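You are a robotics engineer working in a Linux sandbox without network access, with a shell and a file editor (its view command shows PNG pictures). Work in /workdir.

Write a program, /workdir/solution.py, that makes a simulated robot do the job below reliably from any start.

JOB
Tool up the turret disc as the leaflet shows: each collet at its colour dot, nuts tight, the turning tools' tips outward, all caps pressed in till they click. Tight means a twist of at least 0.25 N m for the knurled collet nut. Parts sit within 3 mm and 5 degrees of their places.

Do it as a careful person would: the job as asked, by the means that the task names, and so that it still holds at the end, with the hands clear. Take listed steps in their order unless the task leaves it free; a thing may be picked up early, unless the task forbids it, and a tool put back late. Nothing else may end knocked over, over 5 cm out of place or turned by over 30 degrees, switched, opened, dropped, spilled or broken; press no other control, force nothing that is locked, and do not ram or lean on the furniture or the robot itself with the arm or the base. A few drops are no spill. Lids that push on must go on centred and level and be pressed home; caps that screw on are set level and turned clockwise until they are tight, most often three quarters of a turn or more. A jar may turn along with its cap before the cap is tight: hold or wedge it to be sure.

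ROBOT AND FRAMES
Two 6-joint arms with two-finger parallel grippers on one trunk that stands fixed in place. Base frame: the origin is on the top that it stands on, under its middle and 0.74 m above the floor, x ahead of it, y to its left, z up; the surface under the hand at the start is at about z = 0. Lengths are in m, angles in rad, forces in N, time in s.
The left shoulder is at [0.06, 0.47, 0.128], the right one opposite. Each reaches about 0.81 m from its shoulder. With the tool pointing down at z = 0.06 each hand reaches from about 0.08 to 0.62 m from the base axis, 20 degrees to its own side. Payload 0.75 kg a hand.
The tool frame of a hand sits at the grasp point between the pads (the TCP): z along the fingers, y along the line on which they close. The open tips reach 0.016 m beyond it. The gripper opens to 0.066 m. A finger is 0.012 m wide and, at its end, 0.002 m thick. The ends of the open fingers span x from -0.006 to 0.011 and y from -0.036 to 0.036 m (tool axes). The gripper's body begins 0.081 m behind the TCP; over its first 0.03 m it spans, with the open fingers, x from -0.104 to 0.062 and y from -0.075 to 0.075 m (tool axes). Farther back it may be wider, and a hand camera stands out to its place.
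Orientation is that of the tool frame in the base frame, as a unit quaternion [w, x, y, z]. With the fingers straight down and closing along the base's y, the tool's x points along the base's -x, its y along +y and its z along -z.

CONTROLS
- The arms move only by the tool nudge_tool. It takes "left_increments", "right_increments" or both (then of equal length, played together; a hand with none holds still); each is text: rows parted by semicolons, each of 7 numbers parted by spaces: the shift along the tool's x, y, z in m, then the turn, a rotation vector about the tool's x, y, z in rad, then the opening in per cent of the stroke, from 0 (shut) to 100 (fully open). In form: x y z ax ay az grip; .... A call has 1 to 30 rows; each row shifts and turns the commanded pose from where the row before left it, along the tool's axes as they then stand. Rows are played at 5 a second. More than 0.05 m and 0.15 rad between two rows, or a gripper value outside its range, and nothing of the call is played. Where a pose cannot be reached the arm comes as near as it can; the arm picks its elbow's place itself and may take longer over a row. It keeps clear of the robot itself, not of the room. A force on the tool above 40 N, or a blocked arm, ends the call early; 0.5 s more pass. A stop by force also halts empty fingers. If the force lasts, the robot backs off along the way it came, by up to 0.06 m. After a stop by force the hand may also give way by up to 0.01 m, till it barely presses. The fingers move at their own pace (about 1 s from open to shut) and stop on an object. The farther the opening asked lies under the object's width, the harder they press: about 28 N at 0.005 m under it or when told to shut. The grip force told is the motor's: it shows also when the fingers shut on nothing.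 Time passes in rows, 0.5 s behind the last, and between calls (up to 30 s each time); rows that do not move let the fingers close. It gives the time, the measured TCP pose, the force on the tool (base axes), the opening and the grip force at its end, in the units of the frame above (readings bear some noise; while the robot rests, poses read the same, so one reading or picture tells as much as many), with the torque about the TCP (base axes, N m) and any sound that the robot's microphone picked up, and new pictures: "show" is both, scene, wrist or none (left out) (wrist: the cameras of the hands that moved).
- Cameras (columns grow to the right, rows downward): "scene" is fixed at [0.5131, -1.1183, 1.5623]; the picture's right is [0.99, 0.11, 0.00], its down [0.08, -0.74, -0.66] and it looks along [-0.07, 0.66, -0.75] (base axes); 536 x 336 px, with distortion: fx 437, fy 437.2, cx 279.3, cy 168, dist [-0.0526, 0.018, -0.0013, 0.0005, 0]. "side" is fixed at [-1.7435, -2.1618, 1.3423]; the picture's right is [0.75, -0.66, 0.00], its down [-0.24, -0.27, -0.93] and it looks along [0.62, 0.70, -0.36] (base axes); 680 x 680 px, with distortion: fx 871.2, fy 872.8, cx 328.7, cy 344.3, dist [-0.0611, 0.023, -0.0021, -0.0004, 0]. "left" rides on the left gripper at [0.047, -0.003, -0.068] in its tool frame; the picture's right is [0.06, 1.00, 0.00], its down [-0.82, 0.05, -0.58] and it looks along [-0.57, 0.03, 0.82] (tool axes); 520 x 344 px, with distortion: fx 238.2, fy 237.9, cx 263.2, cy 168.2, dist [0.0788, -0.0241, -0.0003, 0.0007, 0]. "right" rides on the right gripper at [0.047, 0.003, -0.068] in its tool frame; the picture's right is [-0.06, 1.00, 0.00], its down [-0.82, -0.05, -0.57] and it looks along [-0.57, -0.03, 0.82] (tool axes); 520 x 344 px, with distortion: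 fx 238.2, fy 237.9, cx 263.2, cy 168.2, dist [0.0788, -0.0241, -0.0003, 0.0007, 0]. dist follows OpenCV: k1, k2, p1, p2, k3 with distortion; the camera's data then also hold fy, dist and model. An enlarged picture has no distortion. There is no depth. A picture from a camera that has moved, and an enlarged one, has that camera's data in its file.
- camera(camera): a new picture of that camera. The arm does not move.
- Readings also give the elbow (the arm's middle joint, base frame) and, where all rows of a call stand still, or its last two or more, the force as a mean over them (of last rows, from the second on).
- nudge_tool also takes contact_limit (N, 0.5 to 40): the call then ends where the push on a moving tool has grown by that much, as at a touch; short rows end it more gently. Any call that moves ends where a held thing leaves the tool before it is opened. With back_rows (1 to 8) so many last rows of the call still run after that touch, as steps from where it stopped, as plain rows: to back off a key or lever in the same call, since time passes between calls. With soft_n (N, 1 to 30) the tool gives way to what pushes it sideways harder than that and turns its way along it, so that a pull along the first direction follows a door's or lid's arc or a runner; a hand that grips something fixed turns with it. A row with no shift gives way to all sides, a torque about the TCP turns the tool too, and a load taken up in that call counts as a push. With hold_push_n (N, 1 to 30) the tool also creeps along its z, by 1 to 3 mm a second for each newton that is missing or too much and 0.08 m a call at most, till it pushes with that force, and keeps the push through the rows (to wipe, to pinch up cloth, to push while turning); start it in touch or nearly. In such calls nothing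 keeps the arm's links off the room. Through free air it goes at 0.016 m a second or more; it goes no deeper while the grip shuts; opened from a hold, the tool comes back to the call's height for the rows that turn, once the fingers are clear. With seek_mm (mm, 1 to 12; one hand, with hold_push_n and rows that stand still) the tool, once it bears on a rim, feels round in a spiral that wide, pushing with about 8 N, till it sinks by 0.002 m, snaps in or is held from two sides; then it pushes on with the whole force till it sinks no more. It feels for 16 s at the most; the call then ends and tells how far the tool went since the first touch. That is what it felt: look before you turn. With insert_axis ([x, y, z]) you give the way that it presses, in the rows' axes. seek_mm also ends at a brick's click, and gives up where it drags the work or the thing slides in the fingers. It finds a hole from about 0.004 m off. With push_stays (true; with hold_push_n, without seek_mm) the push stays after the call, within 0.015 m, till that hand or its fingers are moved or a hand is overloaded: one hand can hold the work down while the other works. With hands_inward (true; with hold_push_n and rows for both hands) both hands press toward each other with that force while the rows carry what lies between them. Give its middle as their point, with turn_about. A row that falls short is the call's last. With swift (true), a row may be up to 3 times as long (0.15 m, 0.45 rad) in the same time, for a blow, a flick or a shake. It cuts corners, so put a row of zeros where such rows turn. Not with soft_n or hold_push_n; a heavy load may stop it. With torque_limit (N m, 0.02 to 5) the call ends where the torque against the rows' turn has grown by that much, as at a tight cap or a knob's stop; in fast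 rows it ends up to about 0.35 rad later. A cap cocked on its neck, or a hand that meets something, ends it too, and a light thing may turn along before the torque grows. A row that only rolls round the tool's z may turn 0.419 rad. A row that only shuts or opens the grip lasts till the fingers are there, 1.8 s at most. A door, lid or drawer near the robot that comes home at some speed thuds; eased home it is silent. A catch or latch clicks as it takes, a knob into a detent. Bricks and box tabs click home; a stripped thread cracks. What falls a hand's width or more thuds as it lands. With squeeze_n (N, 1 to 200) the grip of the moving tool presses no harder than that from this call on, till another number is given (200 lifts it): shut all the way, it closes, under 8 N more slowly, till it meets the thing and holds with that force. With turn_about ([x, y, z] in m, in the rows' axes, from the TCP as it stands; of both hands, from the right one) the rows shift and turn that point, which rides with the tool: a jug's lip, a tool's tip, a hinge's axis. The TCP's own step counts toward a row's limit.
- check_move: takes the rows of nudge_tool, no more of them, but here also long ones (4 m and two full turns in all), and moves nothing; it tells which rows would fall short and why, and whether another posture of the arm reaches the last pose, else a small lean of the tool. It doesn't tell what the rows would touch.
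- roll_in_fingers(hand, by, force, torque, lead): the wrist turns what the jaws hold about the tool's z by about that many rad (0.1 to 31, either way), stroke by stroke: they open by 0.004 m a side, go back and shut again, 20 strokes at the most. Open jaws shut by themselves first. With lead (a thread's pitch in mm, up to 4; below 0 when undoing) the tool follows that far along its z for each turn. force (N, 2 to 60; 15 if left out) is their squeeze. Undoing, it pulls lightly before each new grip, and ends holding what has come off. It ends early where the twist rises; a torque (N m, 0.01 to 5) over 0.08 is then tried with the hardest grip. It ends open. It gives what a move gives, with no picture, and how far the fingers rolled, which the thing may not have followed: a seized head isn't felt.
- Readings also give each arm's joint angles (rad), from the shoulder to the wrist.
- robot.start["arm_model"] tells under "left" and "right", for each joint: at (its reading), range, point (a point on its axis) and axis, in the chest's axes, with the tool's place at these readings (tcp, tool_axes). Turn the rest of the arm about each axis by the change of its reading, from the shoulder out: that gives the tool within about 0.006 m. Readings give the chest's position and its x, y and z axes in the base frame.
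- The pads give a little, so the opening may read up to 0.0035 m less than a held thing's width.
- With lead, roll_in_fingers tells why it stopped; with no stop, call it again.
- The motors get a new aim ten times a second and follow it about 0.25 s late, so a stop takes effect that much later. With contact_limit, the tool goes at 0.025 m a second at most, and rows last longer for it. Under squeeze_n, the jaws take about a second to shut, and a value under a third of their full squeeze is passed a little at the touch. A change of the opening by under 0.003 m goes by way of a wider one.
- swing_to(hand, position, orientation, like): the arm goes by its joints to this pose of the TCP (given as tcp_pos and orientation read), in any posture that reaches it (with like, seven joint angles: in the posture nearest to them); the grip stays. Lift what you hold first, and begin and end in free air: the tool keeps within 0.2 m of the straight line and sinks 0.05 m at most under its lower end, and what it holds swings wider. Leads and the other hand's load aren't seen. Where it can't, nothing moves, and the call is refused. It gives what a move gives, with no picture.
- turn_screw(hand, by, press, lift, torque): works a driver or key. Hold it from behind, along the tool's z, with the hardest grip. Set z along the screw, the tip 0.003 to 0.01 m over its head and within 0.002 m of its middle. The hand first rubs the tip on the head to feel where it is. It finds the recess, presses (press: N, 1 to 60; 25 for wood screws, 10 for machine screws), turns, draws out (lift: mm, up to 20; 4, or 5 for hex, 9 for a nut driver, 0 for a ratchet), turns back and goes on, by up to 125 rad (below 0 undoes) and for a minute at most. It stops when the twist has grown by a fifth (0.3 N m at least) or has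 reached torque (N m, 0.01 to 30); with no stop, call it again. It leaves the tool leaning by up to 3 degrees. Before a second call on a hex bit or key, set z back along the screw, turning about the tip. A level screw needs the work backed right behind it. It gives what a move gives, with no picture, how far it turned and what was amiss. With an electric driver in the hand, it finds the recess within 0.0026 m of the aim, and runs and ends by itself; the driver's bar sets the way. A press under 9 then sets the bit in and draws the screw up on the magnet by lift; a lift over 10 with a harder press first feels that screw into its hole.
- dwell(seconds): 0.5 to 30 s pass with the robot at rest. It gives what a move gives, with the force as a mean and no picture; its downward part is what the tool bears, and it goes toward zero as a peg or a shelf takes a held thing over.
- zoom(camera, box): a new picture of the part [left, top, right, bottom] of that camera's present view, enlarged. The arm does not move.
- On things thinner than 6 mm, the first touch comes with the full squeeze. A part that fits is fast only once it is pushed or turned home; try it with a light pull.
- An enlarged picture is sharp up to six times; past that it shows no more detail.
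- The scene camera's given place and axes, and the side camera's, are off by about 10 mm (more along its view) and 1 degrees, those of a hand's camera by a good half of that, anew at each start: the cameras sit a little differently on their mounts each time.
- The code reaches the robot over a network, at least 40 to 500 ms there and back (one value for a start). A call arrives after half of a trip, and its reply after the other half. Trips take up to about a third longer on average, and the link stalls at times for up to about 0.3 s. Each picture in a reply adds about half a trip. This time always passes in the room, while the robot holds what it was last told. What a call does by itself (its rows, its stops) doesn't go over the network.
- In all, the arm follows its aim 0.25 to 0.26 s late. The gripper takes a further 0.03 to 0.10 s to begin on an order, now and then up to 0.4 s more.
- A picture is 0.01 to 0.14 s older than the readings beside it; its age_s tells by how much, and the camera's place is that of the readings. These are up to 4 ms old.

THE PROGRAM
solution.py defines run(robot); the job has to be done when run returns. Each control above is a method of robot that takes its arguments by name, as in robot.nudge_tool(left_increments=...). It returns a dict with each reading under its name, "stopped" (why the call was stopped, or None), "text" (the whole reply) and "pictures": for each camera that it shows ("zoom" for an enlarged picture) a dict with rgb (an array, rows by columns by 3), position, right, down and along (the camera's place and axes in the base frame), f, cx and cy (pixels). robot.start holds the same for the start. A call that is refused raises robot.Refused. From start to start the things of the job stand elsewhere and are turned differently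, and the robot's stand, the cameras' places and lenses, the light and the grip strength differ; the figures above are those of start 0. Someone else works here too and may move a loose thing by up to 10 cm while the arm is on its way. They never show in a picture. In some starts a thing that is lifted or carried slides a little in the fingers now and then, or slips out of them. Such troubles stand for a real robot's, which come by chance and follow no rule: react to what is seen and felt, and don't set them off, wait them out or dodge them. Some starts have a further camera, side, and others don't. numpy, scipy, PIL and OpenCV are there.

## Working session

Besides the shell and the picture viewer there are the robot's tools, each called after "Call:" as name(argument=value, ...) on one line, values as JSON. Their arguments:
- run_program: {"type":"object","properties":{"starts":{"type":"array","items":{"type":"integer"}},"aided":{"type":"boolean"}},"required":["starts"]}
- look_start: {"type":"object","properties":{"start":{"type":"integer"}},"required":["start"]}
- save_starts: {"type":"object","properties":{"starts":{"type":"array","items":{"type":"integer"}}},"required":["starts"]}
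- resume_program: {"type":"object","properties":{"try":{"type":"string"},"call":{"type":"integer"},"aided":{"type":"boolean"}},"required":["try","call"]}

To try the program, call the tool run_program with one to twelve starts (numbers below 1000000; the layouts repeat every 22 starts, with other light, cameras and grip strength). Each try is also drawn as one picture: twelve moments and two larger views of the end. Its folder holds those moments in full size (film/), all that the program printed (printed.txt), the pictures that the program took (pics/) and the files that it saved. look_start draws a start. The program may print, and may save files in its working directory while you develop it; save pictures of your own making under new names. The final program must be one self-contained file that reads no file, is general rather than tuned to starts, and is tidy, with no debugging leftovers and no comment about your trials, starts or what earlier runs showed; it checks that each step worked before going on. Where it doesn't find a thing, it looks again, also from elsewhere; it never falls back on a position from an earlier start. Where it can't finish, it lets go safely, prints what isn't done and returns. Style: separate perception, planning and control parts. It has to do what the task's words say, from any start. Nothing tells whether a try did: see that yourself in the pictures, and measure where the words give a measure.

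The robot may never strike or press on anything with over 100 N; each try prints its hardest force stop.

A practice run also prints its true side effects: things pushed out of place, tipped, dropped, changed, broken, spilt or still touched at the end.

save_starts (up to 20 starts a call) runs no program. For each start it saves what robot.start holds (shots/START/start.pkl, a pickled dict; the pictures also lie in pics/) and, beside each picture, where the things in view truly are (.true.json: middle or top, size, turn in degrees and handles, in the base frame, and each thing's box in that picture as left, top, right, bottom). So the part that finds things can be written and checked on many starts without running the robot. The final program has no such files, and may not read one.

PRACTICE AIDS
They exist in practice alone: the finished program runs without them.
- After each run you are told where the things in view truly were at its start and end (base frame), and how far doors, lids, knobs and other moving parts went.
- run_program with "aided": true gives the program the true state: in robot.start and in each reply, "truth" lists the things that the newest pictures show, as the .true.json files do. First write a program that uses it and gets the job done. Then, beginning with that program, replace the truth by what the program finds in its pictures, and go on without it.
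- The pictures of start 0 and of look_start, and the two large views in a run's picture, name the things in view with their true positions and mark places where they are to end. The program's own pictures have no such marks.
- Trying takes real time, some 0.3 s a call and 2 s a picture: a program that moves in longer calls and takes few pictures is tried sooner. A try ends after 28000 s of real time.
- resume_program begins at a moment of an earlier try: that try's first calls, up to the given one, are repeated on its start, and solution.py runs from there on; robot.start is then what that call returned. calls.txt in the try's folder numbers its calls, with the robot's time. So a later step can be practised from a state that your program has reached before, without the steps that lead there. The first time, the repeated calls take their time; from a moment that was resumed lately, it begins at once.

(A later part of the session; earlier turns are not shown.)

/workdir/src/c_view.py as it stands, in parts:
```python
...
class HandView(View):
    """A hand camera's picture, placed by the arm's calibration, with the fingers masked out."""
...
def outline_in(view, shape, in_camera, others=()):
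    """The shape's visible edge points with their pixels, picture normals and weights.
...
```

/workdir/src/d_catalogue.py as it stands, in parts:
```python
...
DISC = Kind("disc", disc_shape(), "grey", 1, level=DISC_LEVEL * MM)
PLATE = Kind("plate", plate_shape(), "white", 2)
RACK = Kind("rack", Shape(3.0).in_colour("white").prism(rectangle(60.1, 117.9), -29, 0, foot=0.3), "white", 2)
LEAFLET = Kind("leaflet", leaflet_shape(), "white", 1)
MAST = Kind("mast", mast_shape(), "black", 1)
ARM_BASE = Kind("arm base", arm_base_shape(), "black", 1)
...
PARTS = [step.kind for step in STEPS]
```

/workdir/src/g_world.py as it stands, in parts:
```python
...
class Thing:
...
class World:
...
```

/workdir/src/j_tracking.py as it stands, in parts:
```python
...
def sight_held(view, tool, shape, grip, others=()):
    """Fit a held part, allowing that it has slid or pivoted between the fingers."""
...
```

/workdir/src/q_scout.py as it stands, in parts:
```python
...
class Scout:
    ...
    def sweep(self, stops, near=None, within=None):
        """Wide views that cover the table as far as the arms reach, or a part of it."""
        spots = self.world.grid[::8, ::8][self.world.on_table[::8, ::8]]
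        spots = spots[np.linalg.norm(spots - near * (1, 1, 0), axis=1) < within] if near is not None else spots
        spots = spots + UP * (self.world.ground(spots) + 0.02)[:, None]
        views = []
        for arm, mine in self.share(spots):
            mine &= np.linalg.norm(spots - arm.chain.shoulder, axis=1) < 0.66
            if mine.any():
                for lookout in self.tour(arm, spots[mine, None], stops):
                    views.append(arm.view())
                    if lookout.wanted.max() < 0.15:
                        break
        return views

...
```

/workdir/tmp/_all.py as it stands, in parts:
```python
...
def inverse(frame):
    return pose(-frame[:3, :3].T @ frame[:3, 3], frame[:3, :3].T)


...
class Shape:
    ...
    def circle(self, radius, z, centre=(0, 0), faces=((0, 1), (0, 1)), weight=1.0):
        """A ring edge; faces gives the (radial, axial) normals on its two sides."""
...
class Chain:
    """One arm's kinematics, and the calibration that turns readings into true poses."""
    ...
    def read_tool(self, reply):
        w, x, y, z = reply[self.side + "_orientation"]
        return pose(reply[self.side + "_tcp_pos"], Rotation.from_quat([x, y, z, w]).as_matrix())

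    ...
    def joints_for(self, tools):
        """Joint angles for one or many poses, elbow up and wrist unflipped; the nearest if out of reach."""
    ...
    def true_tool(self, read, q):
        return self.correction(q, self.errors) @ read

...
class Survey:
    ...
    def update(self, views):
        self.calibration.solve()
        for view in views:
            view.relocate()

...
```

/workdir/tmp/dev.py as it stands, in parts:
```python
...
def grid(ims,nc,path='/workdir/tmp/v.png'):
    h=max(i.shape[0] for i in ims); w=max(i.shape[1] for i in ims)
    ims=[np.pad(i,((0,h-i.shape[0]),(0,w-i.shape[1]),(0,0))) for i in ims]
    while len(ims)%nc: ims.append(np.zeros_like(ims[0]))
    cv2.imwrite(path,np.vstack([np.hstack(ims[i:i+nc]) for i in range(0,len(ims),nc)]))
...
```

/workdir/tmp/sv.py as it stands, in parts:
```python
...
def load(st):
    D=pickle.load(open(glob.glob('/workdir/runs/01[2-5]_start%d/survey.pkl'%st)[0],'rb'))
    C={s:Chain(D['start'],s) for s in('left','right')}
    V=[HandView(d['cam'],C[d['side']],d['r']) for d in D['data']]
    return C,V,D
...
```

```bash
cd /workdir; cat tmp/pr.sh; tmp/pr.sh 020_start111 | cut -c1-260 | head -220
```

```text
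#!/bin/bash
sed -e 's/  */ /g; s/\[ /[/g; s/ \]/]/g; s/the \(left\|right\) tool went since the first touch/went/; s/stopped in row [0-9]* (\(left\|right\) hand): //; s/; the commanded pose is now.*//; s/it sank and bears again, or is held from two sides/SANK/' /workdir/runs/$1/printed.txt | cut -c1-${W:-200}
[110] missing [] 253.3 disc [267.6 49.5 59.7] -179.52710913091468
[110] pick orange cap [353.9 258.1 49.3] up 1.0 l p0 h13 w52 c0.0 o66
[114] pre 0.81 [0.1 0. -0.8]
[122] grabbed gap 50.2 [0.2 -0.1 -0. 0. 0.2 -0.1]
[125] insert the orange cap in the middle l p0 h13 w52 c1.0 o66
[127] held 0.65/148 [-0.2 0.2 0.3] [-0.1 0.3 -0.]
[129] seat disc 0.54/225 [0.9 -0.4 0.5]
[135] nudge_tool went: [-0.0006, 0.0019, -0.0082] / heard: snap / SANK
[135] press [1.1 -0.4 11.8 0.1 0.2 -0.1] -> [1.5 0.7 -0.3 1.1 -3.3 1.9] [2.2 -3.3 3.1] 18s t since the first touch: [-0.0006, 0.0019, -0.0082] / heard: snap / SANK; 
[136] held 0.61/140 [0.6 -0.3 -2.4] [0.5 3. -0.]
[136] now [0.2 -0. 2. 0.5 -0.3 2.]
[141] pick blue cap [122.3 288. 12.] up 1.0 l p-9 h16 w32 c0.0 o48
[143] pre 0.78 [1.3 0.5 0.3]
[149] grabbed gap 30.2 [-0.1 -0.1 -0.2 -0.4 0.5 0.]
[152] insert the blue cap at station 3 l p-9 h16 w32 c1.4 o48
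[154] held 0.63/87 [-0.4 -0.2 -0.6] [0.1 0.8 -0.]
[156] seat disc 0.75/68 [0.7 -0.1 0.6]
[162] nudge_tool went: [-0.0011, 0.0003, -0.0126] / heard: snap / SANK
[162] press [-0.4 0.7 15.9 0.1 -0.7 0.1] -> [2.2 -0. 0.4 0.5 -4.2 0.1] [-0.6 2.4 -1.2] 9s t since the first touch: [-0.0011, 0.0003, -0.0126] / heard: snap / SANK; 
[163] held 0.56/81 [0.9 0. -2.2] [0.2 4.3 -0.1]
[163] now [-0.1 0.2 2.3 0.4 0.2 0.2]
[168] pick blue cap [184.9 399.1 13.1] up 1.0 l p0 h16 w32 c0.0 o48
[170] pre 0.84 [-0.3 1.5 0.]
the blue cap at station 6: something keeps the left hand from the blue cap
[195] pick blue cap [133.4 326.9 13.9] up 1.0 l p0 h16 w32 c0.0 o48
[197] pre 0.80 [0.6 -0.3 -0.5]
[205] grabbed gap 30.2 [-0.2 -0.1 0.1 -0.1 0.9 -0.]
[208] insert the blue cap at station 6 l p0 h15 w32 c1.1 o48
[210] held 0.58/90 [-1.1 -0. 0.8] [-0. 0.1 -0.]
[212] seat disc 0.58/236 [0.5 -0.2 0.6]
[216] nudge_tool went: [-0.0005, -0.0005, -0.0028] / heard: snap / SANK
[216] press [0.7 0.4 14.4 -0.4 0.1 -0.] -> [0.3 -0. 0.7 -0.3 0.6 0.2] [4.8 -4.8 6.4] 4s since the first touch: [-0.0005, -0.0005, -0.0028] / heard: snap / SANK; 
[217] held 0.66/88 [0.9 -0.1 -1.9] [-0.1 -0.7 -0.]
[217] now [-0.4 0. 2.6 -0.2 -0.1 0.2]
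[222] pick blue cap [32.6 327.5 11.9] up 1.0 l p0 h16 w32 c0.0 o48
[224] pre 0.83 [1. -0.1 0.4]
[229] grabbed gap 30.2 [-0.7 -0. -0.6 0.2 -0.3 0.1]
[232] insert the blue cap at station 8 l p0 h16 w32 c0.8 o48
[234] held 0.62/89 [-0.2 0.1 0.5] [-0.1 0.2 0.]
[236] seat disc 0.49/248 [1.5 0.2 0.5]
[240] nudge_tool went: [-0.0009, 0.0034, -0.0135] / heard: snap / SANK
[240] press [0.2 -0.8 16.6 0.1 0.2 0.] -> [0.7 -0.3 -0.5 -0.9 -2.6 -0.2] [0.6 -1.7 1.9] 8s t since the first touch: [-0.0009, 0.0034, -0.0135] / heard: snap / SANK; 
[241] held 0.51/85 [0.7 -0.1 -2.4] [-0.2 1.8 0.]
[241] now [-0.5 -0.5 1.9 -0.8 -0.7 -0.2]
[247] pick collet holder [493.6 438. 37.1] up 1.0 l p-14 h39 w46 c0.0 o62
[249] pre 0.51 [1. 1.3 0.2]
[257] grabbed gap 45.7 [-0.8 -0.2 -0.1 0.2 0.1 0.5]
[261] insert the collet holder at station 4 l p-14 h40 w46 c0.2 o62
[263] held 0.28/172 [0.7 -0.1 4.] [0.4 -0.7 -0.1]
[265] seat disc 0.64/75 [0.6 0.4 0.6]
[271] press [-0.7 -0.3 30.4 0.1 0.8 0.1] -> [3.3 0.1 -1. -0.3 -1.1 0.2] [3.1 -4.8 2.7] 6s left tool went since the first touch: [0.0009, -0.0009, -0.0291] / SANK; 
[272] held 0.26/177 [-1.3 0.2 0.7] [0.2 -1. -0.2]
[272] now [5.4 0.5 -1.3 -0.2 -2.1 0.3]
[278] pick collet holder [88.2 186.3 36.8] up 1.0 l p0 h38 w46 c0.0 o62
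[280] pre 0.56 [1.5 0.2 0.]
[288] grabbed gap 45.7 [0.6 -0.4 -0.6 0.3 0.1 0.3]
[291] insert the collet holder at station 2 l p0 h39 w46 c0.0 o62
[293] held 0.32/160 [-0.2 0. -0.4] [-0. -0.3 0.1]
[295] seat disc 0.63/76 [0.1 -0.6 -0.]
[298] press [-0. -0.1 34.2 -0.3 0.2 0.4] -> [-0.2 -0.5 0.4 -0.1 0.7 0.9] [0.5 -4.5 3.8] 11s left tool went since the first touch: [-0.0013, 0.0037, -0.0325] / SANK; 
[299] held 0.26/159 [-0.4 0.1 -0.8] [0.2 -1.5 0.2]
[299] now [1.2 -0.6 1.1 -0.3 -0.8 0.8]
[303] pick collet holder [287.4 531. 38.8] up 1.0 l p0 h37 w46 c0.0 o62
[306] pre 0.55 [-0.5 1.9 -0.1]
[313] grabbed gap 45.7 [-0.6 0.3 0.8 -0.3 0.7 0.2]
[317] insert the collet holder at station 7 l p0 h36 w46 c0.3 o62
[320] held 0.37/156 [-0.6 0.1 0.7] [0. -1.3 -0.3]
[322] seat disc 0.60/263 [0.9 -0.6 0.3]
[327] press [0.8 0. 32.2 -0. 0.6 0.5] -> [5.9 0.2 24.7 0.7 -0.3 0.2] [2.6 -4. 5.9] 7s e left tool went since the first touch: [-0.001, -0.0035, -0.007] / SANK; 
[328] held 0.23/148 [1.2 0.3 -0.6] [0.1 1.2 -0.1]
[328] now [4. 0.3 25.4 0.6 0.9 0.]
[334] pick turning holder [180. 198.7 37.8] up 1.0 l p0 h37 w46 c0.0 o62
[336] pre 0.66 [0.6 0. 0.1]
[343] grabbed gap 45.7 [-0.6 -0.1 -1.4 0.1 0.5 -0.3]
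[347] insert the turning holder at station 5 l p0 h38 w46 c0.2 o62
[349] held 0.53/157 [1. 0.3 0.5] [-0.1 0.1 0.1]
[351] seat disc 0.75/46 [0.6 0.7 0.4]
[355] press [0.2 -0.5 36.3 0.4 -0. -0.1] -> [1. -0.1 0.5 -0.1 -0.8 0.2] [7.3 -8.1 5.5] 7s left tool went since the first touch: [-0.0013, 0.0029, -0.0322] / SANK; 
[356] held 0.45/157 [-0.3 0.2 -0.8] [0.2 0. -0.]
[356] now [1.2 -0.3 1.3 -0.4 -0.7 0.2]
[361] pick turning holder [448.9 202.1 38.9] up 1.0 l p0 h61 w32 c0.0 o48
[363] pre 0.73 [-0. 0.3 -0.]
[371] grabbed gap 31.7 [-0.7 0.3 -3.2 0.2 0.1 -0.]
the turning holder at station 1: the turning holder does not come up
[373] insert the turning holder at station 1 l p0 h64 w32 c0.0 o48
[376] held 0.62/158 [-0.5 0.3 5.1] [-0. -0.3 -0.2]
[378] seat disc 0.55/106 [0.8 -0.5 0.3]
[380] press [0.2 0. 34.8 0.2 -0. -0.2] -> [0.9 -0.2 0.2 -0.1 0.3 -0.3] [-0.2 -2.3 -0.7] 8s went: [0.0, -0.0002, -0.0038] / SANK; 
[381] held 0.60/163 [0.8 0.1 -1.1] [-0.3 0.5 -0.3]
[381] now [-0.1 -0.2 1.3 0.1 0.8 -0.3]
[386] pick red collet [308.8 -166.7 38.7] up 1.0 r p0 h27 w24 c0.0 o41
[389] pre 0.69 [0.8 0.3 0.1]
[398] grabbed gap 23.6 [-0.2 1. -1. 0.4 0.9 -0.]
[401] insert the red collet at station 2 r p0 h28 w24 c0.5 o41
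[403] held 0.58/122 [0.7 0.5 -0.9] [0.3 0.5 0.]
[405] seat disc 0.63/175 [0.5 0.3 1.]
[406] seat collet holder 0.40/189 [-0.4 0.4 -0.5]
[408] press [-0.5 0.2 25. -0.1 0. 0.6] -> [2.7 0. -1.3 -0.6 -0.4 0.1] [2.8 0.4 10.9] 19s went: [-0.0006, 0.0021, -0.0034]
[409] held 0.24/122 [0.6 0.4 -0.4] [0.1 -0.2 0.]
[409] now [2.2 -0. -0.9 -0.4 -0.6 0.1]
[414] pick yellow collet [331.4 -238.4 39.3] up 1.0 r p-4 h27 w24 c0.0 o41
[416] pre 0.68 [0.6 0.1 0.2]
[425] grabbed gap 24.1 [-2.4 1.5 -0.7 0.2 0.2 -0.1]
[429] insert the yellow collet at station 4 r p-4 h28 w24 c0.7 o41
[431] held 0.57/146 [-0.6 0.6 -0.3] [0.2 -0.7 -0.]
[433] seat disc 0.61/132 [0.7 0.7 1.3]
[434] seat collet holder 0.51/157 [0.6 -0.2 -0.1]
[436] press [0.4 -0. 27.6 -0.3 0. 0.2] -> [2. 0.6 -1.7 0.4 -2.8 0.6] [9.9 16.6 10.6] 19s went: [-0.0005, -0.0008, -0.0032]
[437] held 0.47/147 [2.8 0.5 -3.7] [0.1 3.7 -0.]
[437] now [-2.3 0.4 1.6 0.5 1. 0.7]
[442] pick green collet [354.5 -309.9 39.7] up 1.0 r p39 h28 w24 c0.3 o41
[444] pre 0.65 [1.5 -0.3 0.]
[451] grabbed gap 24.1 [-0.1 1.1 -0.9 0.1 -0.6 -0.1]
[454] insert the green collet at station 7 r p39 h29 w24 c2.5 o41
[457] held 0.64/117 [-0.2 0.4 -0.1] [0.2 0.5 0.3]
[459] seat disc 0.73/91 [1.1 -0.4 0.6]
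[460] seat collet holder 0.78/45 [0.3 0. 0.3]
[463] press [-0.5 0.6 27. 0.1 0.2 0.] -> [-4.1 0.2 -0.3 0.2 2.6 -1.4] [2.3 3.2 8.2] 19s went: [-0.0007, 0.0007, -0.0022]
[464] held 0.42/112 [-1.1 0.2 1.1] [0.1 0.4 0.1]
[464] now [-4.1 0.1 -1.9 0.5 3. -1.3]
[468] pick spot drill [365.2 -127.3 38.4] up 1.0 r p0 h38 w8 c0.0 o24
[470] pre 0.53 [0.8 0.5 0.]
[476] grabbed gap 6.7 [-0.3 -0.2 0.5 0.3 -0.3 -0.]
[480] insert the spot drill at station 2 r p0 h38 w8 c0.0 o24
[482] held 0.82/37 [-0.3 0.7 -0.4] [-0.2 -0.3 0.]
[484] seat disc 0.64/215 [0.5 0.3 0.7]
[485] seat red collet 0.62/147 [-0.8 0.2 1.]
[489] press [-0.4 0.4 34.6 0.1 0.5 0.3] -> [2.4 -0.2 -6.7 -0.3 0.1 -0.3] [0.7 -4.2 4.9] 20s went: [-0.0003, 0.001, -0.0017]
[490] held 0.18/39 [0.7 0. 0.1] [0. 1.2 0.]
[490] now [1. -1. -6.7 -0.5 1.2 -0.3]
[495] pick twist drill [379.5 -172.9 43.] up 1.0 r p-9 h39 w10 c0.1 o26
[497] pre 0.67 [1.5 0.7 0.]
[504] grabbed gap 8.5 [-0.8 -0.9 0.7 0.5 0.2 -0.1]
[508] insert the twist drill at station 4 r p-9 h39 w10 c0.1 o26
[510] held 0.63/45 [-0.4 0.7 0.1] [-0. -0.5 0.]
[512] seat disc 0.76/179 [0.6 0.6 1.1]
[513] seat yellow collet 0.57/144 [0.4 -0.4 0.8]
[519] press [-1. 0. 35.2 0. 0.3 -0.] -> [0. 0.8 -6.9 -0.1 -3.2 0.5] [-4.3 -5. 3.9] 20s went: [-0.0031, -0.0033, -0.0012]
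[520] held 0.17/46 [-0. 0.1 -0.1] [-0. -0.3 0.]
[520] now [0.3 0.3 -6.8 -0.1 -3.5 0.5]
[524] pick reamer [394. -218.6 42.6] up 1.0 r p-39 h41 w12 c0.5 o28
[526] pre 0.65 [1.1 -0.3 -0.1]
[533] grabbed gap 10.6 [1.4 -0.5 0.4 0. -0. -0.5]
[536] insert the reamer at station 7 r p-40 h40 w12 c1.2 o28
[539] held 0.78/50 [0.8 0.3 0.6] [0.3 0.5 -0.4]
[541] seat disc 0.67/19 [0.8 1. 0.6]
[542] seat green collet 0.65/144 [-1. -0.2 1.7]
[548] press [0.6 -0.3 37.1 0.1 -0.1 0.2] -> [1.3 -0.7 -6.4 -0.2 -2.4 0.1] [-0.5 0.8 5.8] 21s went: [-0.0004, -0.0022, -0.0018]
[549] held 0.27/50 [-0.9 0.2 -0.6] [-0. 0.1 0.1]
[549] now [1.5 -0.5 -5.3 0.4 -2.3 -0.]
[554] pick nut [89.8 -82.3 14.6] up 1.0 l p-4 h9 w41 c0.0 o58
[558] pre 0.61 [0.3 0.6 -0.3]
[566] grabbed gap 41.2 [1.4 0.6 1.6 -0.1 0.2 0.1]
[570] insert the nut at station 7 l p-4 h8 w41 c0.3 o58
[573] held 0.49/98 [-0. 0.1 1.3] [0.2 0.8 -0.]
[575] seat disc 0.56/165 [0.3 -0.2 0.7]
[576] seat collet holder 0.39/163 [0.3 -0.2 -0.6]
[582] press [0.8 0.9 68.6 -0.1 -0.4 0.2] -> [5. 2.3 10.3 0.1 -1.3 0.2] [-0.4 0.9 4.1] 12s left tool went since the first touch: [0.0007, -0.0014, -0.0015] / SANK; 
[583] held 0.36/96 [0.2 -0. -0.7] [0.2 1.7 -0.]
[583] now [4.3 2.1 11. 0. 0.4 0.2]
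[587] screw l p0 h1 w41 c0.1 o58
[589] nut 0.66 [0.6 0.6 4.2 -0.2 -1. -0.]
[596] roll_in_fingers fingers rolled: 5.777 / strokes: 4 / stopped: the grip shut on nothing
[596] roll fingers rolled: 5.777 / strokes: 4 / stopped: the grip shut on nothing [-4.3 0.7 13.7 0.6 -0.1 35.5] 1170.3 42.7
[597] roll_in_fingers fingers rolled: 0.0 / strokes: 0 / stopped: the jaws are shut, and hold nothing
[597] roll fingers rolled: 0.0 / strokes: 0 / stopped: the jaws are shut, and hold nothing [-4.3 0.7 13.7 0.6 -0.1 35.4] 1172.6 42.5
[598] roll_in_fingers fingers rolled: 0.0 / strokes: 0 / stopped: the jaws are shut, and hold nothing
[598] roll fingers rolled: 0.0 / strokes: 0 / stopped: the jaws are shut, and hold nothing [-4.4 0.7 13.6 0.6 -0.1 35.2] 1174.8 42.3
[604] nut 0.59 [0.8 0.3 3.3 -0.9 -0.3 0.]
[604] pick nut [36.6 -202.8 13.5] up 1.0 r p-14 h12 w41 c0.1 o58
[608] pre 0.64 [-0.1 0.2 -0.1]
[617] grabbed gap 40.0 [-0.8 -1.4 -0.5 -0.2 0.2 -0.2]
[620] insert the nut at station 4 r p-14 h13 w41 c0.3 o58
[623] held 0.42/108 [0.7 -0. -0.7] [-0.1 -0.4 0.1]
[625] seat disc 0.68/144 [0.5 0.6 0.9]
[626] seat collet holder 0.56/94 [0.4 -0. 0.1]
[629] press [0.3 0.1 67.2 -0.1 0.3 0.3] -> [-0.9 -0.6 5.3 0.3 -1.1 1.] [-1.1 0.8 1.3] 20s went: [0.0006, -0.0038, -0.0063]
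[630] held 0.42/109 [0.3 0.3 0.2] [0.5 -0.2 -0.2]
[630] now [-1.1 -0.3 5. -0.3 -1.3 1.2]
[635] screw r p0 h1 w41 c0.7 o58
[637] nut 0.73 [0.4 -0.5 5.5 -0. 0.2 0.]
[646] roll_in_fingers fingers rolled: 3.927 / strokes: 6 / stopped: the arm has no room for the strokes
[646] roll fingers rolled: 3.927 / strokes: 6 / stopped: the arm has no room for the strokes [0.2 -1.5 -1. 0.8 0.4 137.] 1303.7 41.0
[647] roll_in_fingers fingers rolled: 0.977 / strokes: 4 / stopped: the arm has no room for the strokes
[647] roll fingers rolled: 0.977 / strokes: 4 / stopped: the arm has no room for the strokes [0.9 -1.4 -0.4 1.3 1.1 162.7] 1344.5 41.2
[648] roll_in_fingers stopped: the force on the tool changed by as much as was asked
[648] roll stopped: the force on the tool changed by as much as was asked
[653] nut 0.72 [-0.2 -0.8 4.4 0.3 1. 0.]
[653] pick nut [129. -257.3 13.9] up 1.0 r p0 h7 w41 c0.0 o58
[655] pre 0.78 [-0.5 0.5 0.1]
[661] grabbed gap 41.0 [0.1 -0.2 1.2 -0.2 0.2 0.1]
[664] insert the nut at station 2 r p0 h6 w41 c0.1 o58
[666] held 0.71/87 [-0.5 0.7 0.1] [-0.2 -0.3 -0.]
[668] seat disc 0.70/190 [0.6 0.4 0.8]
[669] seat collet holder 0.46/140 [-0.4 0.4 -0.4]
[673] press [0. 0.1 69.9 -0. 0.4 -0.2] -> [4.6 -0.4 8.8 -0.6 -1.9 0.2] [-0.1 -2.4 5.3] 14s went: [-0.0005, 0.0006, -0.0025]
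[674] held 0.25/100 [-0.2 0.5 -0.3] [0. 8.3 -0.]
[674] now [2.9 -0.7 9.3 -0.8 6.4 0.1]
[679] screw r p0 h1 w41 c0.1 o58
[681] nut 0.73 [-0.2 0.4 5.6 0.1 0.4 -0.]
[687] roll fingers rolled: 6.842 / strokes: 5 [-1. -0.5 -5.8 -0.5 0.9 168.4] 1526.9 66.10000000000001
[688] roll fingers rolled: 8.796 / strokes: 4 [0. -0.4 -3.5 -1.5 1.7 167.7] 1599.8 65.9
[689] roll_in_fingers fingers rolled: 3.63 / strokes: 5 / stopped: the twist at the wrist rose to the torque asked for
[689] roll fingers rolled: 3.63 / strokes: 5 / stopped: the twist at the wrist rose to the torque asked for [0.4 0.1 -0.6 -2.4 0.4 107.9] 1698.1 66.10000000000001
[695] nut 0.81 [0.4 -0.3 0.5 -0.3 -0.1 -0.]
[695] pick facing tool [400.5 -267.3 41.] up 1.0 r p-14 h31 w11 c0.1 o28
[697] pre 0.62 [0.8 0.2 -0.1]
[702] grabbed gap 11.2 [0.2 -0.5 1.8 -0.1 -0. -0.2]
[705] insert the facing tool at station 1 r p-15 h29 w11 c1.1 o28
[707] held 0.43/88 [0.9 0.3 -0.6] [-0.4 1. 0.1]
[709] seat disc 0.60/96 [0.8 0.5 0.3]
[710] seat turning holder 0.56/184 [0.2 -0. 0.8]
[716] press [-1.6 0.4 27.8 0.4 -0.2 -0.2] -> [3.3 0.9 18.5 -1.8 0.7 -0.9] [4.5 5.3 5.4] 18s went: [-0.0048, -0.0023, -0.0092]
[717] held 0.40/87 [0.9 0.1 4.3] [-0.4 1.3 0.3]
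[717] now [3.7 0.9 14. -1.9 -0.6 -1.]
[722] pick threading tool [415.3 -312.4 41.3] up 1.0 r p29 h28 w11 c1.0 o28
[724] pre 0.53 [1.1 -0.2 0.2]
[729] grabbed gap 11.2 [0.8 1. 0.8 -0.2 -0.1 -0.]
[732] set down [500. -524.1 5.7] up 0.2 r p29 h28 w11 c1.4 o28
[734] held 0.33/58 [-0.9 0.5 0.1] [0.4 -5.7 0.3]
```

```bash
cd /workdir; ls runs/020_start111 | head -30; cat tmp/mo.py; W=520 python tmp/mo.py runs/020_start111 3 'n0263*' 'n0293*' 'n0320*' 'n0349*' 'n0403*' 'n0707*'
```

```text
calls.txt
film
film.png
log.pkl
n0114_pre.png
n0127_held.png
n0129_seat.png
n0136_held.png
n0143_pre.png
n0154_held.png
n0156_seat.png
n0163_held.png
n0170_pre.png
n0197_pre.png
n0210_held.png
n0212_seat.png
n0217_held.png
n0224_pre.png
n0234_held.png
n0236_seat.png
n0241_held.png
n0249_pre.png
n0263_held.png
n0265_seat.png
n0272_held.png
n0280_pre.png
n0293_held.png
n0295_seat.png
n0299_held.png
n0306_pre.png
import cv2,numpy as np,glob,sys,os
# usage: mo.py [rundir] ncols names...
a=sys.argv[1:]
d=a.pop(0) if os.path.isdir(a[0]) else sorted(glob.glob('runs/*'))[-1]
nc=int(a.pop(0)); I=[]
W=int(os.environ.get('W',520)); H=int(W*2/3)
for n in a:
    for f in (sorted(glob.glob(d+'/'+n+'.png')) or sorted(glob.glob(d+'/pics/'+n+'.png'))):
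        im=cv2.imread(f); s=min(W/im.shape[1],H/im.shape[0]); im=cv2.resize(im,None,fx=s,fy=s,interpolation=cv2.INTER_AREA if s<1 else cv2.INTER_CUBIC)
        c=np.zeros((H,W,3),np.uint8); c[:im.shape[0],:im.shape[1]]=im[:H,:W]
        cv2.putText(c,os.path.basename(f)[:-4],(3,14),0,0.5,(0,255,255),1); I.append(c)
while len(I)%nc: I.append(np.zeros((H,W,3),np.uint8))
cv2.imwrite('tmp/v.png',np.vstack([np.hstack(I[i:i+nc]) for i in range(0,len(I),nc)]))
```

View /workdir/tmp/v.png

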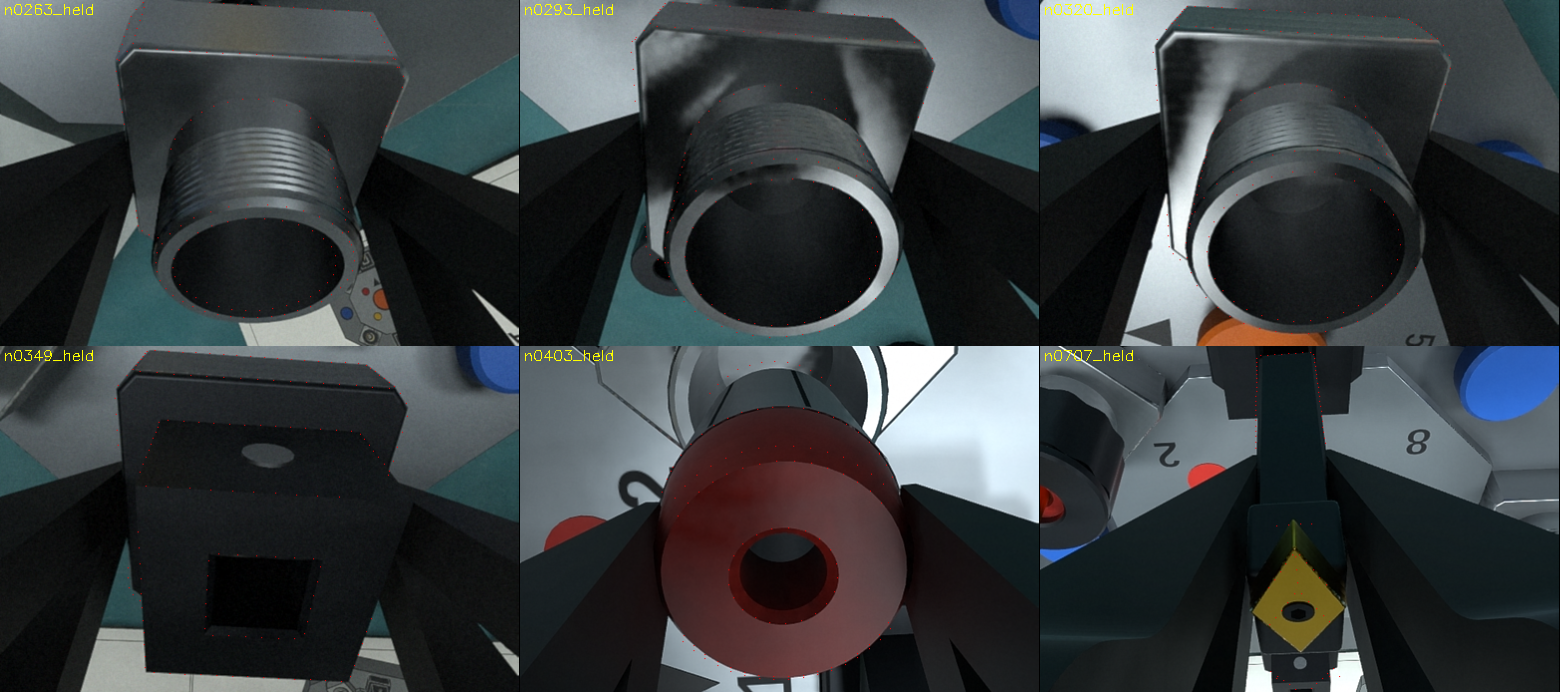

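```bash
cd /workdir; cat tmp/dev.py; cat tmp/res.py; cat tmp/sv.py | head -40; ls runs; ls runs/020_start111/pics | head -5; ls runs/020_start111/pics | wc -l
```

```text
import glob,os,sys,pickle,json,time
_src=''.join(open(f).read()+'\n\n' for f in sorted(glob.glob('/workdir/src/*.py')) if os.path.basename(f)<os.environ.get('UPTO','z'))
open('/workdir/tmp/_all.py','w').write(_src)
exec(compile(_src,'/workdir/tmp/_all.py','exec'))
np.set_printoptions(precision=3,suppress=True,linewidth=170)
def draw(view,items,scale=2,box=None):
    im=cv2.resize(view.rgb[:,:,::-1],None,fx=scale,fy=scale,interpolation=cv2.INTER_CUBIC)
    cols=[(0,0,255),(0,255,255),(255,0,255),(0,255,0)]
    for k,(shape,T) in enumerate(items):
        _,px,_,_=outline_in(view,shape,T)
        for u,v in (px+0.5)*scale-0.5: cv2.circle(im,(int(round(u)),int(round(v))),0 if scale<2 else 1,cols[k%4],-1)
    return im
def grid(ims,nc,path='/workdir/tmp/v.png'):
    h=max(i.shape[0] for i in ims); w=max(i.shape[1] for i in ims)
    ims=[np.pad(i,((0,h-i.shape[0]),(0,w-i.shape[1]),(0,0))) for i in ims]
    while len(ims)%nc: ims.append(np.zeros_like(ims[0]))
    cv2.imwrite(path,np.vstack([np.hstack(ims[i:i+nc]) for i in range(0,len(ims),nc)]))
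def loadpic(path):
    path=path.replace('.png','').replace('.json','')
    c=json.load(open(path+'.json')); c['rgb']=cv2.imread(path+'.png')[:,:,::-1].copy(); return c
from scipy.spatial import cKDTree
def refine_params(fn,par,obs,reaches,free=None,prior=None,names=None,others=None):
    """obs: list of dict(v,T); joint GN over shape parameters, each view's pose free"""
    par=np.array(par,float); free=list(range(len(par))) if free is None else free
    for reach in reaches:
        S=fn(par); Sd=[fn(par+1e-3*np.eye(len(par))[i]) for i in free]
        A=np.eye(len(free))*0.5; b=np.zeros(len(free)); keep=[]; res=[]
        for o in obs:
            v,T=o['v'],o['T']; P,N,F,w,w0=match_edges(v,S,T,reach*o.get('k',1),o.get('others',()))
            if len(P)<10: continue
            f=lambda T,P:((v.project(apply(T,P))-F)*N).sum(1)
            r=f(T,P); J=np.column_stack([(f(T@twist(e*1e-5),P)-r)/1e-5 for e in np.eye(6)])
            eye=inverse(T)[:3,3]; K=[]
            for s in Sd:
                Q=s.seen_from(eye)[0]; d,i=cKDTree(Q).query(P); K.append(np.where(d<1e-5,(f(T,Q[i])-r)/1e-3,0))
            K=np.column_stack(K); ww=w/(1+(r/(0.3*reach*o.get('k',1)))**2)**2
            H=J.T@(J*ww[:,None])+np.diag(o.get('damp',[1e3]*3+[1e1]*3)); Hi=np.linalg.inv(H); C=J.T@(K*ww[:,None]); g=J.T@(ww*r)
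            A+=K.T@(K*ww[:,None])-C.T@Hi@C; b+=K.T@(ww*r)-C.T@Hi@g; keep.append((o,Hi,C,g)); res.append(np.sqrt((ww*r*r).sum()/ww.sum()))
        dp=-np.linalg.solve(A,b); par[free]+=dp
        for o,Hi,C,g in keep: o['T']=o['T']@twist(-Hi@(g+C@dp))
    print(' '.join('%s=%.2f'%(n,p) for n,p in zip(names or range(len(par)),par)),'rms %.2f'%np.mean(res))
    return par

def fit_model(fn,par,W,obs,reaches,names,fixed=(),show=True,free_pose=range(6)):
    """shape parameters + one world pose, each view with a small correction of its own"""
    par=np.array(par,float); free=[i for i,n in enumerate(names) if n not in fixed]; fp=list(free_pose)
    for o in obs: o['c']=np.zeros(6)
    S=fn(*par)
    for rep in range(2):
        A=np.eye(3)*1e-2; b=np.zeros(3)
        for o in obs:
            v=o['v']; T=inverse(v.frame)@W; P,px,N,w=outline_in(v,S,T); z=apply(T,P)[:,2].mean()
            sh,sc=v.best_shift(px,N,w,(0.012 if rep==0 else 0.004)*v.focal[0]/z); M=v.frame[:3,:2]; A+=M@M.T; b+=M@(sh*z/v.focal)
        W=shift(*np.linalg.solve(A,b))@W
    for reach in reaches:
        S=fn(*par); Sd=[fn(*(par+1e-3*np.eye(len(par))[i])) for i in free]; n=len(free)+len(fp)
        A=np.diag([30. if reach>4 else 0.5]*len(free)+list(np.array([1e4]*3+[1e3 if reach>4 else 1e2]*3)[fp])); b=np.zeros(n); keep=[]; res=[]
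        for o in obs:
            v=o['v']; T=inverse(v.frame)@W@twist(o['c']); P,N,F,w,w0=match_edges(v,S,T,reach)
            if len(P)<10: continue
            f=lambda T,P:((v.project(apply(T,P))-F)*N).sum(1)
            r=f(T,P); J=np.column_stack([(f(T@twist(e*1e-5),P)-r)/1e-5 for e in np.eye(6)])
            eye=inverse(T)[:3,3]; K=[]
            for s in Sd:
                Q=s.seen_from(eye)[0]; d,i=cKDTree(Q).query(P); K.append(np.where(d<1e-5,(f(T,Q[i])-r)/1e-3,0))
            K=np.column_stack(K+[J[:,fp]]); ww=w/(1+(r/(0.4*reach))**2)**2
            L=np.diag(10/np.array([0.6*MM]*3+[0.1*DEG]*3)**2)
            H=J.T@(J*ww[:,None])+L; Hi=np.linalg.inv(H); C=J.T@(K*ww[:,None]); g=J.T@(ww*r)+L@o['c']
            A+=K.T@(K*ww[:,None])-C.T@Hi@C; b+=K.T@(ww*r)-C.T@Hi@g; keep.append((o,Hi,C,g)); res.append(np.sqrt((ww*r*r).sum()/ww.sum()))
        dp=-np.linalg.solve(A,b); par[free]+=dp[:len(free)]; t=np.zeros(6); t[fp]=dp[len(free):]; W=W@twist(t)
        for o,Hi,C,g in keep: o['c']+=-Hi@(g+C@dp)
    print(fn.__name__,' '.join('%s=%.2f'%(n,p) for n,p in zip(names,par)),'| rms %.2f'%np.mean(res),'at',W[:3,3]*1000,'tilt %.1f'%(angle_between(W[:3,2],UP)/DEG),'yaw %.1f'%(heading(W)/DEG))
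    S=fn(*par)
    return par,W,[draw(o['v'],[(S,inverse(o['v'].frame)@W@twist(o['c']))],1) for o in obs]
def scatter(x,y,c=None,title='',size=(400,300),xl=None,yl=None):
    x,y=np.asarray(x,float),np.asarray(y,float); im=np.full((size[1],size[0],3),255,np.uint8)
    xl=xl or(x.min(),x.max()); yl=yl or(y.min(),y.max())
    P=lambda a,b:(int(25+(a-xl[0])/(xl[1]-xl[0]+1e-9)*(size[0]-35)),int(size[1]-15-(b-yl[0])/(yl[1]-yl[0]+1e-9)*(size[1]-35)))
    for lim,ax in((xl,0),(yl,1)):
        st=10**np.floor(np.log10((lim[1]-lim[0])/2.5+1e-9)); st*=(5 if (lim[1]-lim[0])/st>16 else 2 if (lim[1]-lim[0])/st>8 else 1)
        for t in np.arange(np.ceil(lim[0]/st),lim[1]/st)*st:
            a,b=(P(t,yl[0]),P(t,yl[1])) if ax==0 else (P(xl[0],t),P(xl[1],t)); cv2.line(im,a,b,(120,120,120) if abs(t)<1e-9 else(225,225,225)); cv2.putText(im,'%g'%round(t,4),(a[0]-8,a[1]+12) if ax==0 else(0,a[1]+4),0,.35,(0,0,0))
    cols=[(200,0,0),(0,0,220),(0,150,0),(0,150,220),(180,0,180),(150,150,0),(0,0,0)]
    for i in range(len(x)): cv2.circle(im,P(x[i],y[i]),2,cols[0 if c is None else int(c[i])%7],-1)
    cv2.putText(im,title,(30,12),0,.45,(0,0,0)); return im
# usage: res.py rundir [call]  -> lists checkpoints, or writes tmp/resume.py
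import sys,pickle,zlib,base64
D=pickle.load(open('/workdir/runs/%s/log.pkl'%sys.argv[1],'rb'))
if len(sys.argv)<3: print([(n,s['tag']) for n,s in D['states'].items()]); sys.exit()
n=int(sys.argv[2]); open('/workdir/tmp/resume.py','w').write('RESUME=%r\n'%base64.b64encode(zlib.compress(pickle.dumps((D['start'],n,D['states'][n])))).decode())
exec(open('/workdir/tmp/dev.py').read())
def load(st):
    D=pickle.load(open(glob.glob('/workdir/runs/01[2-5]_start%d/survey.pkl'%st)[0],'rb'))
    C={s:Chain(D['start'],s) for s in('left','right')}
    V=[HandView(d['cam'],C[d['side']],d['r']) for d in D['data']]
    return C,V,D
def calibrate(C,V,D):
    W=World(C.values()); cal=Calibration(list(C.values()))
    for s,c in C.items():
        VV=[v for v in V if v.chain is c]
        c.camera_gains=TABLE_COLOUR/np.median(np.vstack([v.table_colour() for v in VV]),axis=0).astype(np.float32)
        d=[d for d in D['data'] if d['side']==s][0]
        v=HandView(dict(d['cam'],rgb=np.median([x.rgb for x in VV],0)),c,d['r']); v.blocked[:]=False
        f=fit_pose(finger_shape(round(v.gap/MM,1)),v.frame@inverse(c.true_mount()),[v],np.array([8,6,4,3,2,1,.6,.6])*MM,[6*MM]*3+[.5*DEG]*3)
        if f.support<0.6: print('fingers',f.support)
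        cal.add(v,None,f); c.calibrated=True
    cal.solve(); disc=None; used=set()
    for v in V: v.relocate()
    for i,v in enumerate(V):
        f=find_disc_in(v)
        if f: disc=disc or W.add(DISC,f.frame); cal.add(v,disc,f); used.add(i)
    cal.solve()
    for v in V: v.relocate()
    for i,v in enumerate(V):
        if i in used: continue
        f=fit_pose(DISC.shape,disc.frame,[v],[0.012,0.008,0.006,0.004,0.002],[0.01]*3+[0.03]*3)
        if f.support>0.42 and f.seen>100: cal.add(v,disc,f); used.add(i)
    cal.solve()
    for v in V: v.relocate()
    return W,cal
def truth(st):
    T={}
    for f in glob.glob('/workdir/shots/%d/pics/*.true.json'%(st%22)):
        d=json.load(open(f))
        for t in (d if isinstance(d,list) else d['things']): T[(t['name'],tuple(t['centre']))]=t
    return list(T.values())
KINDS={k.name:k for k in [DISC,PLATE,RACK,LEAFLET,MAST,ARM_BASE,*PARTS]}
def mkview(d,C):
    c=C[d['side']]; F=d['read']
    pic=dict(rgb=d['rgb'],f=d['focal'][0],fy=d['focal'][1],cx=d['centre'][0],cy=d['centre'][1],dist=d['dist'],position=F[:3,3],right=F[:3,0],down=F[:3,1],along=F[:3,2])
002_start0
003_start0
004_start0
005_start0
006_start0
007_start0
008_start0
009_start0
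009_start22
009_start44
010_start44
011_start44
012_start110
012_start111
012_start112
012_start113
012_start114
012_start115
012_start116
012_start117
012_start118
012_start119
013_start120
013_start121
013_start122
013_start123
013_start124
013_start125
013_start126
013_start127
013_start128
013_start129
014_start0
014_start1
015_start130
015_start131
015_start132
015_start133
016_start112
016_start114
016_start117
016_start123
016_start125
016_start127
017_start0
018_start0
018_start1
019_start111
019_start112
020_start111
020_start112
000_left.json
000_left.png
000_right.json
000_right.png
000_scene.json
340
```

```bash
cd /workdir; ls runs/020_start111/pics | sed -n '9,16p;150,160p'; sed -n '125,130p' runs/020_start111/calls.txt | cut -c1-200; python - <<'E'
import pickle
D=pickle.load(open('runs/020_start111/log.pkl','rb'))
print([(c[0],list(c[4])) for c in D['log'] if c[4]][:5], len([c for c in D['log'] if c[4]]))
c=[c for c in D['log'] if c[0]==127][0]; print(c[1],c[2],c[4])
print(list(D['states'])[:20])
E
cat runs/020_start111/pics/$(ls runs/020_start111/pics | sed -n '151p') | head -c 600
```

```text
006_left.json
006_left.png
009_left.json
009_left.png
011_left.json
011_left.png
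014_left.json
014_left.png
215_left.png
219_left.json
219_left.png
221_left.json
221_left.png
223_zoom.json
223_zoom.png
226_zoom.json
226_zoom.png
229_zoom.json
229_zoom.png
125 290.5 s nudge_tool
126 293.3 s nudge_tool
127 293.5 s zoom
128 294.6 s nudge_tool
129 294.8 s camera
130 296.0 s nudge_tool
[(5, ['left']), (7, ['left']), (9, ['left']), (11, ['left']), (14, ['left'])] 166
zoom {'camera': 'left', 'box': [163, 50, 397, 204]} {'zoom': {'position': array([0.2633, 0.0893, 0.1801]), 'right': array([0.9962, 0.0813, 0.0304]), 'down': array([ 0.0487, -0.813 ,  0.5802]), 'along': array([ 0.0719, -0.5766, -0.8138]), 'f': 539.7, 'cx': 223.9, 'cy': 264.4, 'age_s': 0.039}}
[110, 125, 141, 152, 168, 208, 222, 232, 247, 261, 278, 291, 303, 317, 334, 347, 361, 373, 386, 401]
{"position": [0.1948, 0.4707, 0.3754], "right": [-0.899, 0.4338, 0.0604], "down": [0.3962, 0.7468, 0.5341], "along": [0.1866, 0.504, -0.8433], "f": 238.2, "cx": 263.2, "cy": 168.2, "fy": 237.9, "dist": [0.0788, -0.0241, -0.0003, 0.0007, 0], "model": "radial", "age_s": 0.021}
```

```bash
cd /workdir; cat > tmp/rv.py <<'E'
exec(open('/workdir/tmp/dev.py').read())
KINDS={k.name:k for k in [DISC,PLATE,RACK,LEAFLET,MAST,ARM_BASE,*PARTS]}
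class Run:
    def __init__(s,name):
        s.dir='/workdir/runs/'+name; s.D=D=pickle.load(open(s.dir+'/log.pkl','rb'))
        files=sorted((f for f in glob.glob(s.dir+'/pics/*.png') if int(os.path.basename(f).split('_')[0])>0),key=lambda f:int(os.path.basename(f).split('_')[0]))
        calls=[c for c in D['log'] if c[4]]; files=files[len(files)-len(calls):] if len(files)>len(calls) else files
        s.files={c[0]:f for c,f in zip(calls,files)}; s.log={c[0]:c for c in D['log']}
        s.chains={k:Chain(D['start'],k) for k in('left','right')}
        if D['states']:
            for c,d in zip(s.chains.values(),list(D['states'].values())[-1]['arms']): c.errors=d['errors']; c.camera_gains=d['gains']; c.calibrated=True
    def reply(s,n):
        r=dict(s.D['start'])
        for k in range(n-6,n+1):
            if k in s.log: r.update(s.log[k][3])
        return r
    def side(s,n): return s.log[n][2]['camera']
    def view(s,n):
        c=s.log[n]; p=dict(list(c[4].values())[0],rgb=cv2.imread(s.files[n])[:,:,::-1].copy())
        return HandView(p,s.chains[s.side(n)],s.reply(n))
    def tool(s,n,side=None):
        c=s.chains[side or s.side(n)]; r=c.read_tool(s.reply(n)); return c.true_tool(r,c.joints_for(r))
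    def state(s,n): return s.D['states'][max(k for k in s.D['states'] if k<=n)]
    def world(s,n):
        S=s.state(n); W=World(s.chains.values()); W.things=[Thing(KINDS[k],d['frame']) for k,d in S['things']]; W.on_table=S['on_table']
        for t,(k,d) in zip(W.things,S['things']): vars(t).update(d)
        return W
    def notes(s,tag): return sorted(int(os.path.basename(f)[1:5]) for f in glob.glob(s.dir+'/n*_%s.png'%tag))
    def held(s,n):
        S=s.state(n); a=S['arms'][s.side(n)=='right']
        return (KINDS[S['things'][a['held']][0]],a['grip'],a['grasp']) if a['held'] is not None else (None,None,None)
def big(view,items,scale=2,crop=None):
    im=(np.clip((view.rgb[:,:,::-1]/255.)**0.6,0,1)*255).astype(np.uint8)
    im=cv2.resize(im,None,fx=scale,fy=scale,interpolation=cv2.INTER_CUBIC)
    for k,(shape,F) in enumerate(items):
        for u,v in (outline_in(view,shape,inverse(view.frame)@F)[1]+.5)*scale-.5: cv2.circle(im,(int(round(u)),int(round(v))),1,[(0,0,255),(0,255,255),(255,0,255)][k%3],-1)
    return im
E
cat > tmp/t20.py <<'E'
exec(open('/workdir/tmp/rv.py').read())
import sys
ims=[]
for a in sys.argv[1:]:
    r,n=a.split(':'); n=int(n); R=Run(r); v=R.view(n); k,g,_=R.held(n)
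    f=sight_held(v,R.tool(n),k.shape,g); print(n,k.name,f.support); ims.append(big(v,[(k.shape,f.frame)],1.6))
grid(ims,2)
E
python tmp/t20.py 020_start111:293 020_start111:349 020_start111:431 020_start111:666
```

```text
293 collet holder 0.31927912459042107
349 turning holder 0.5339374910031283
431 yellow collet 0.5697686877363783
666 nut 0.7121048714323012
```

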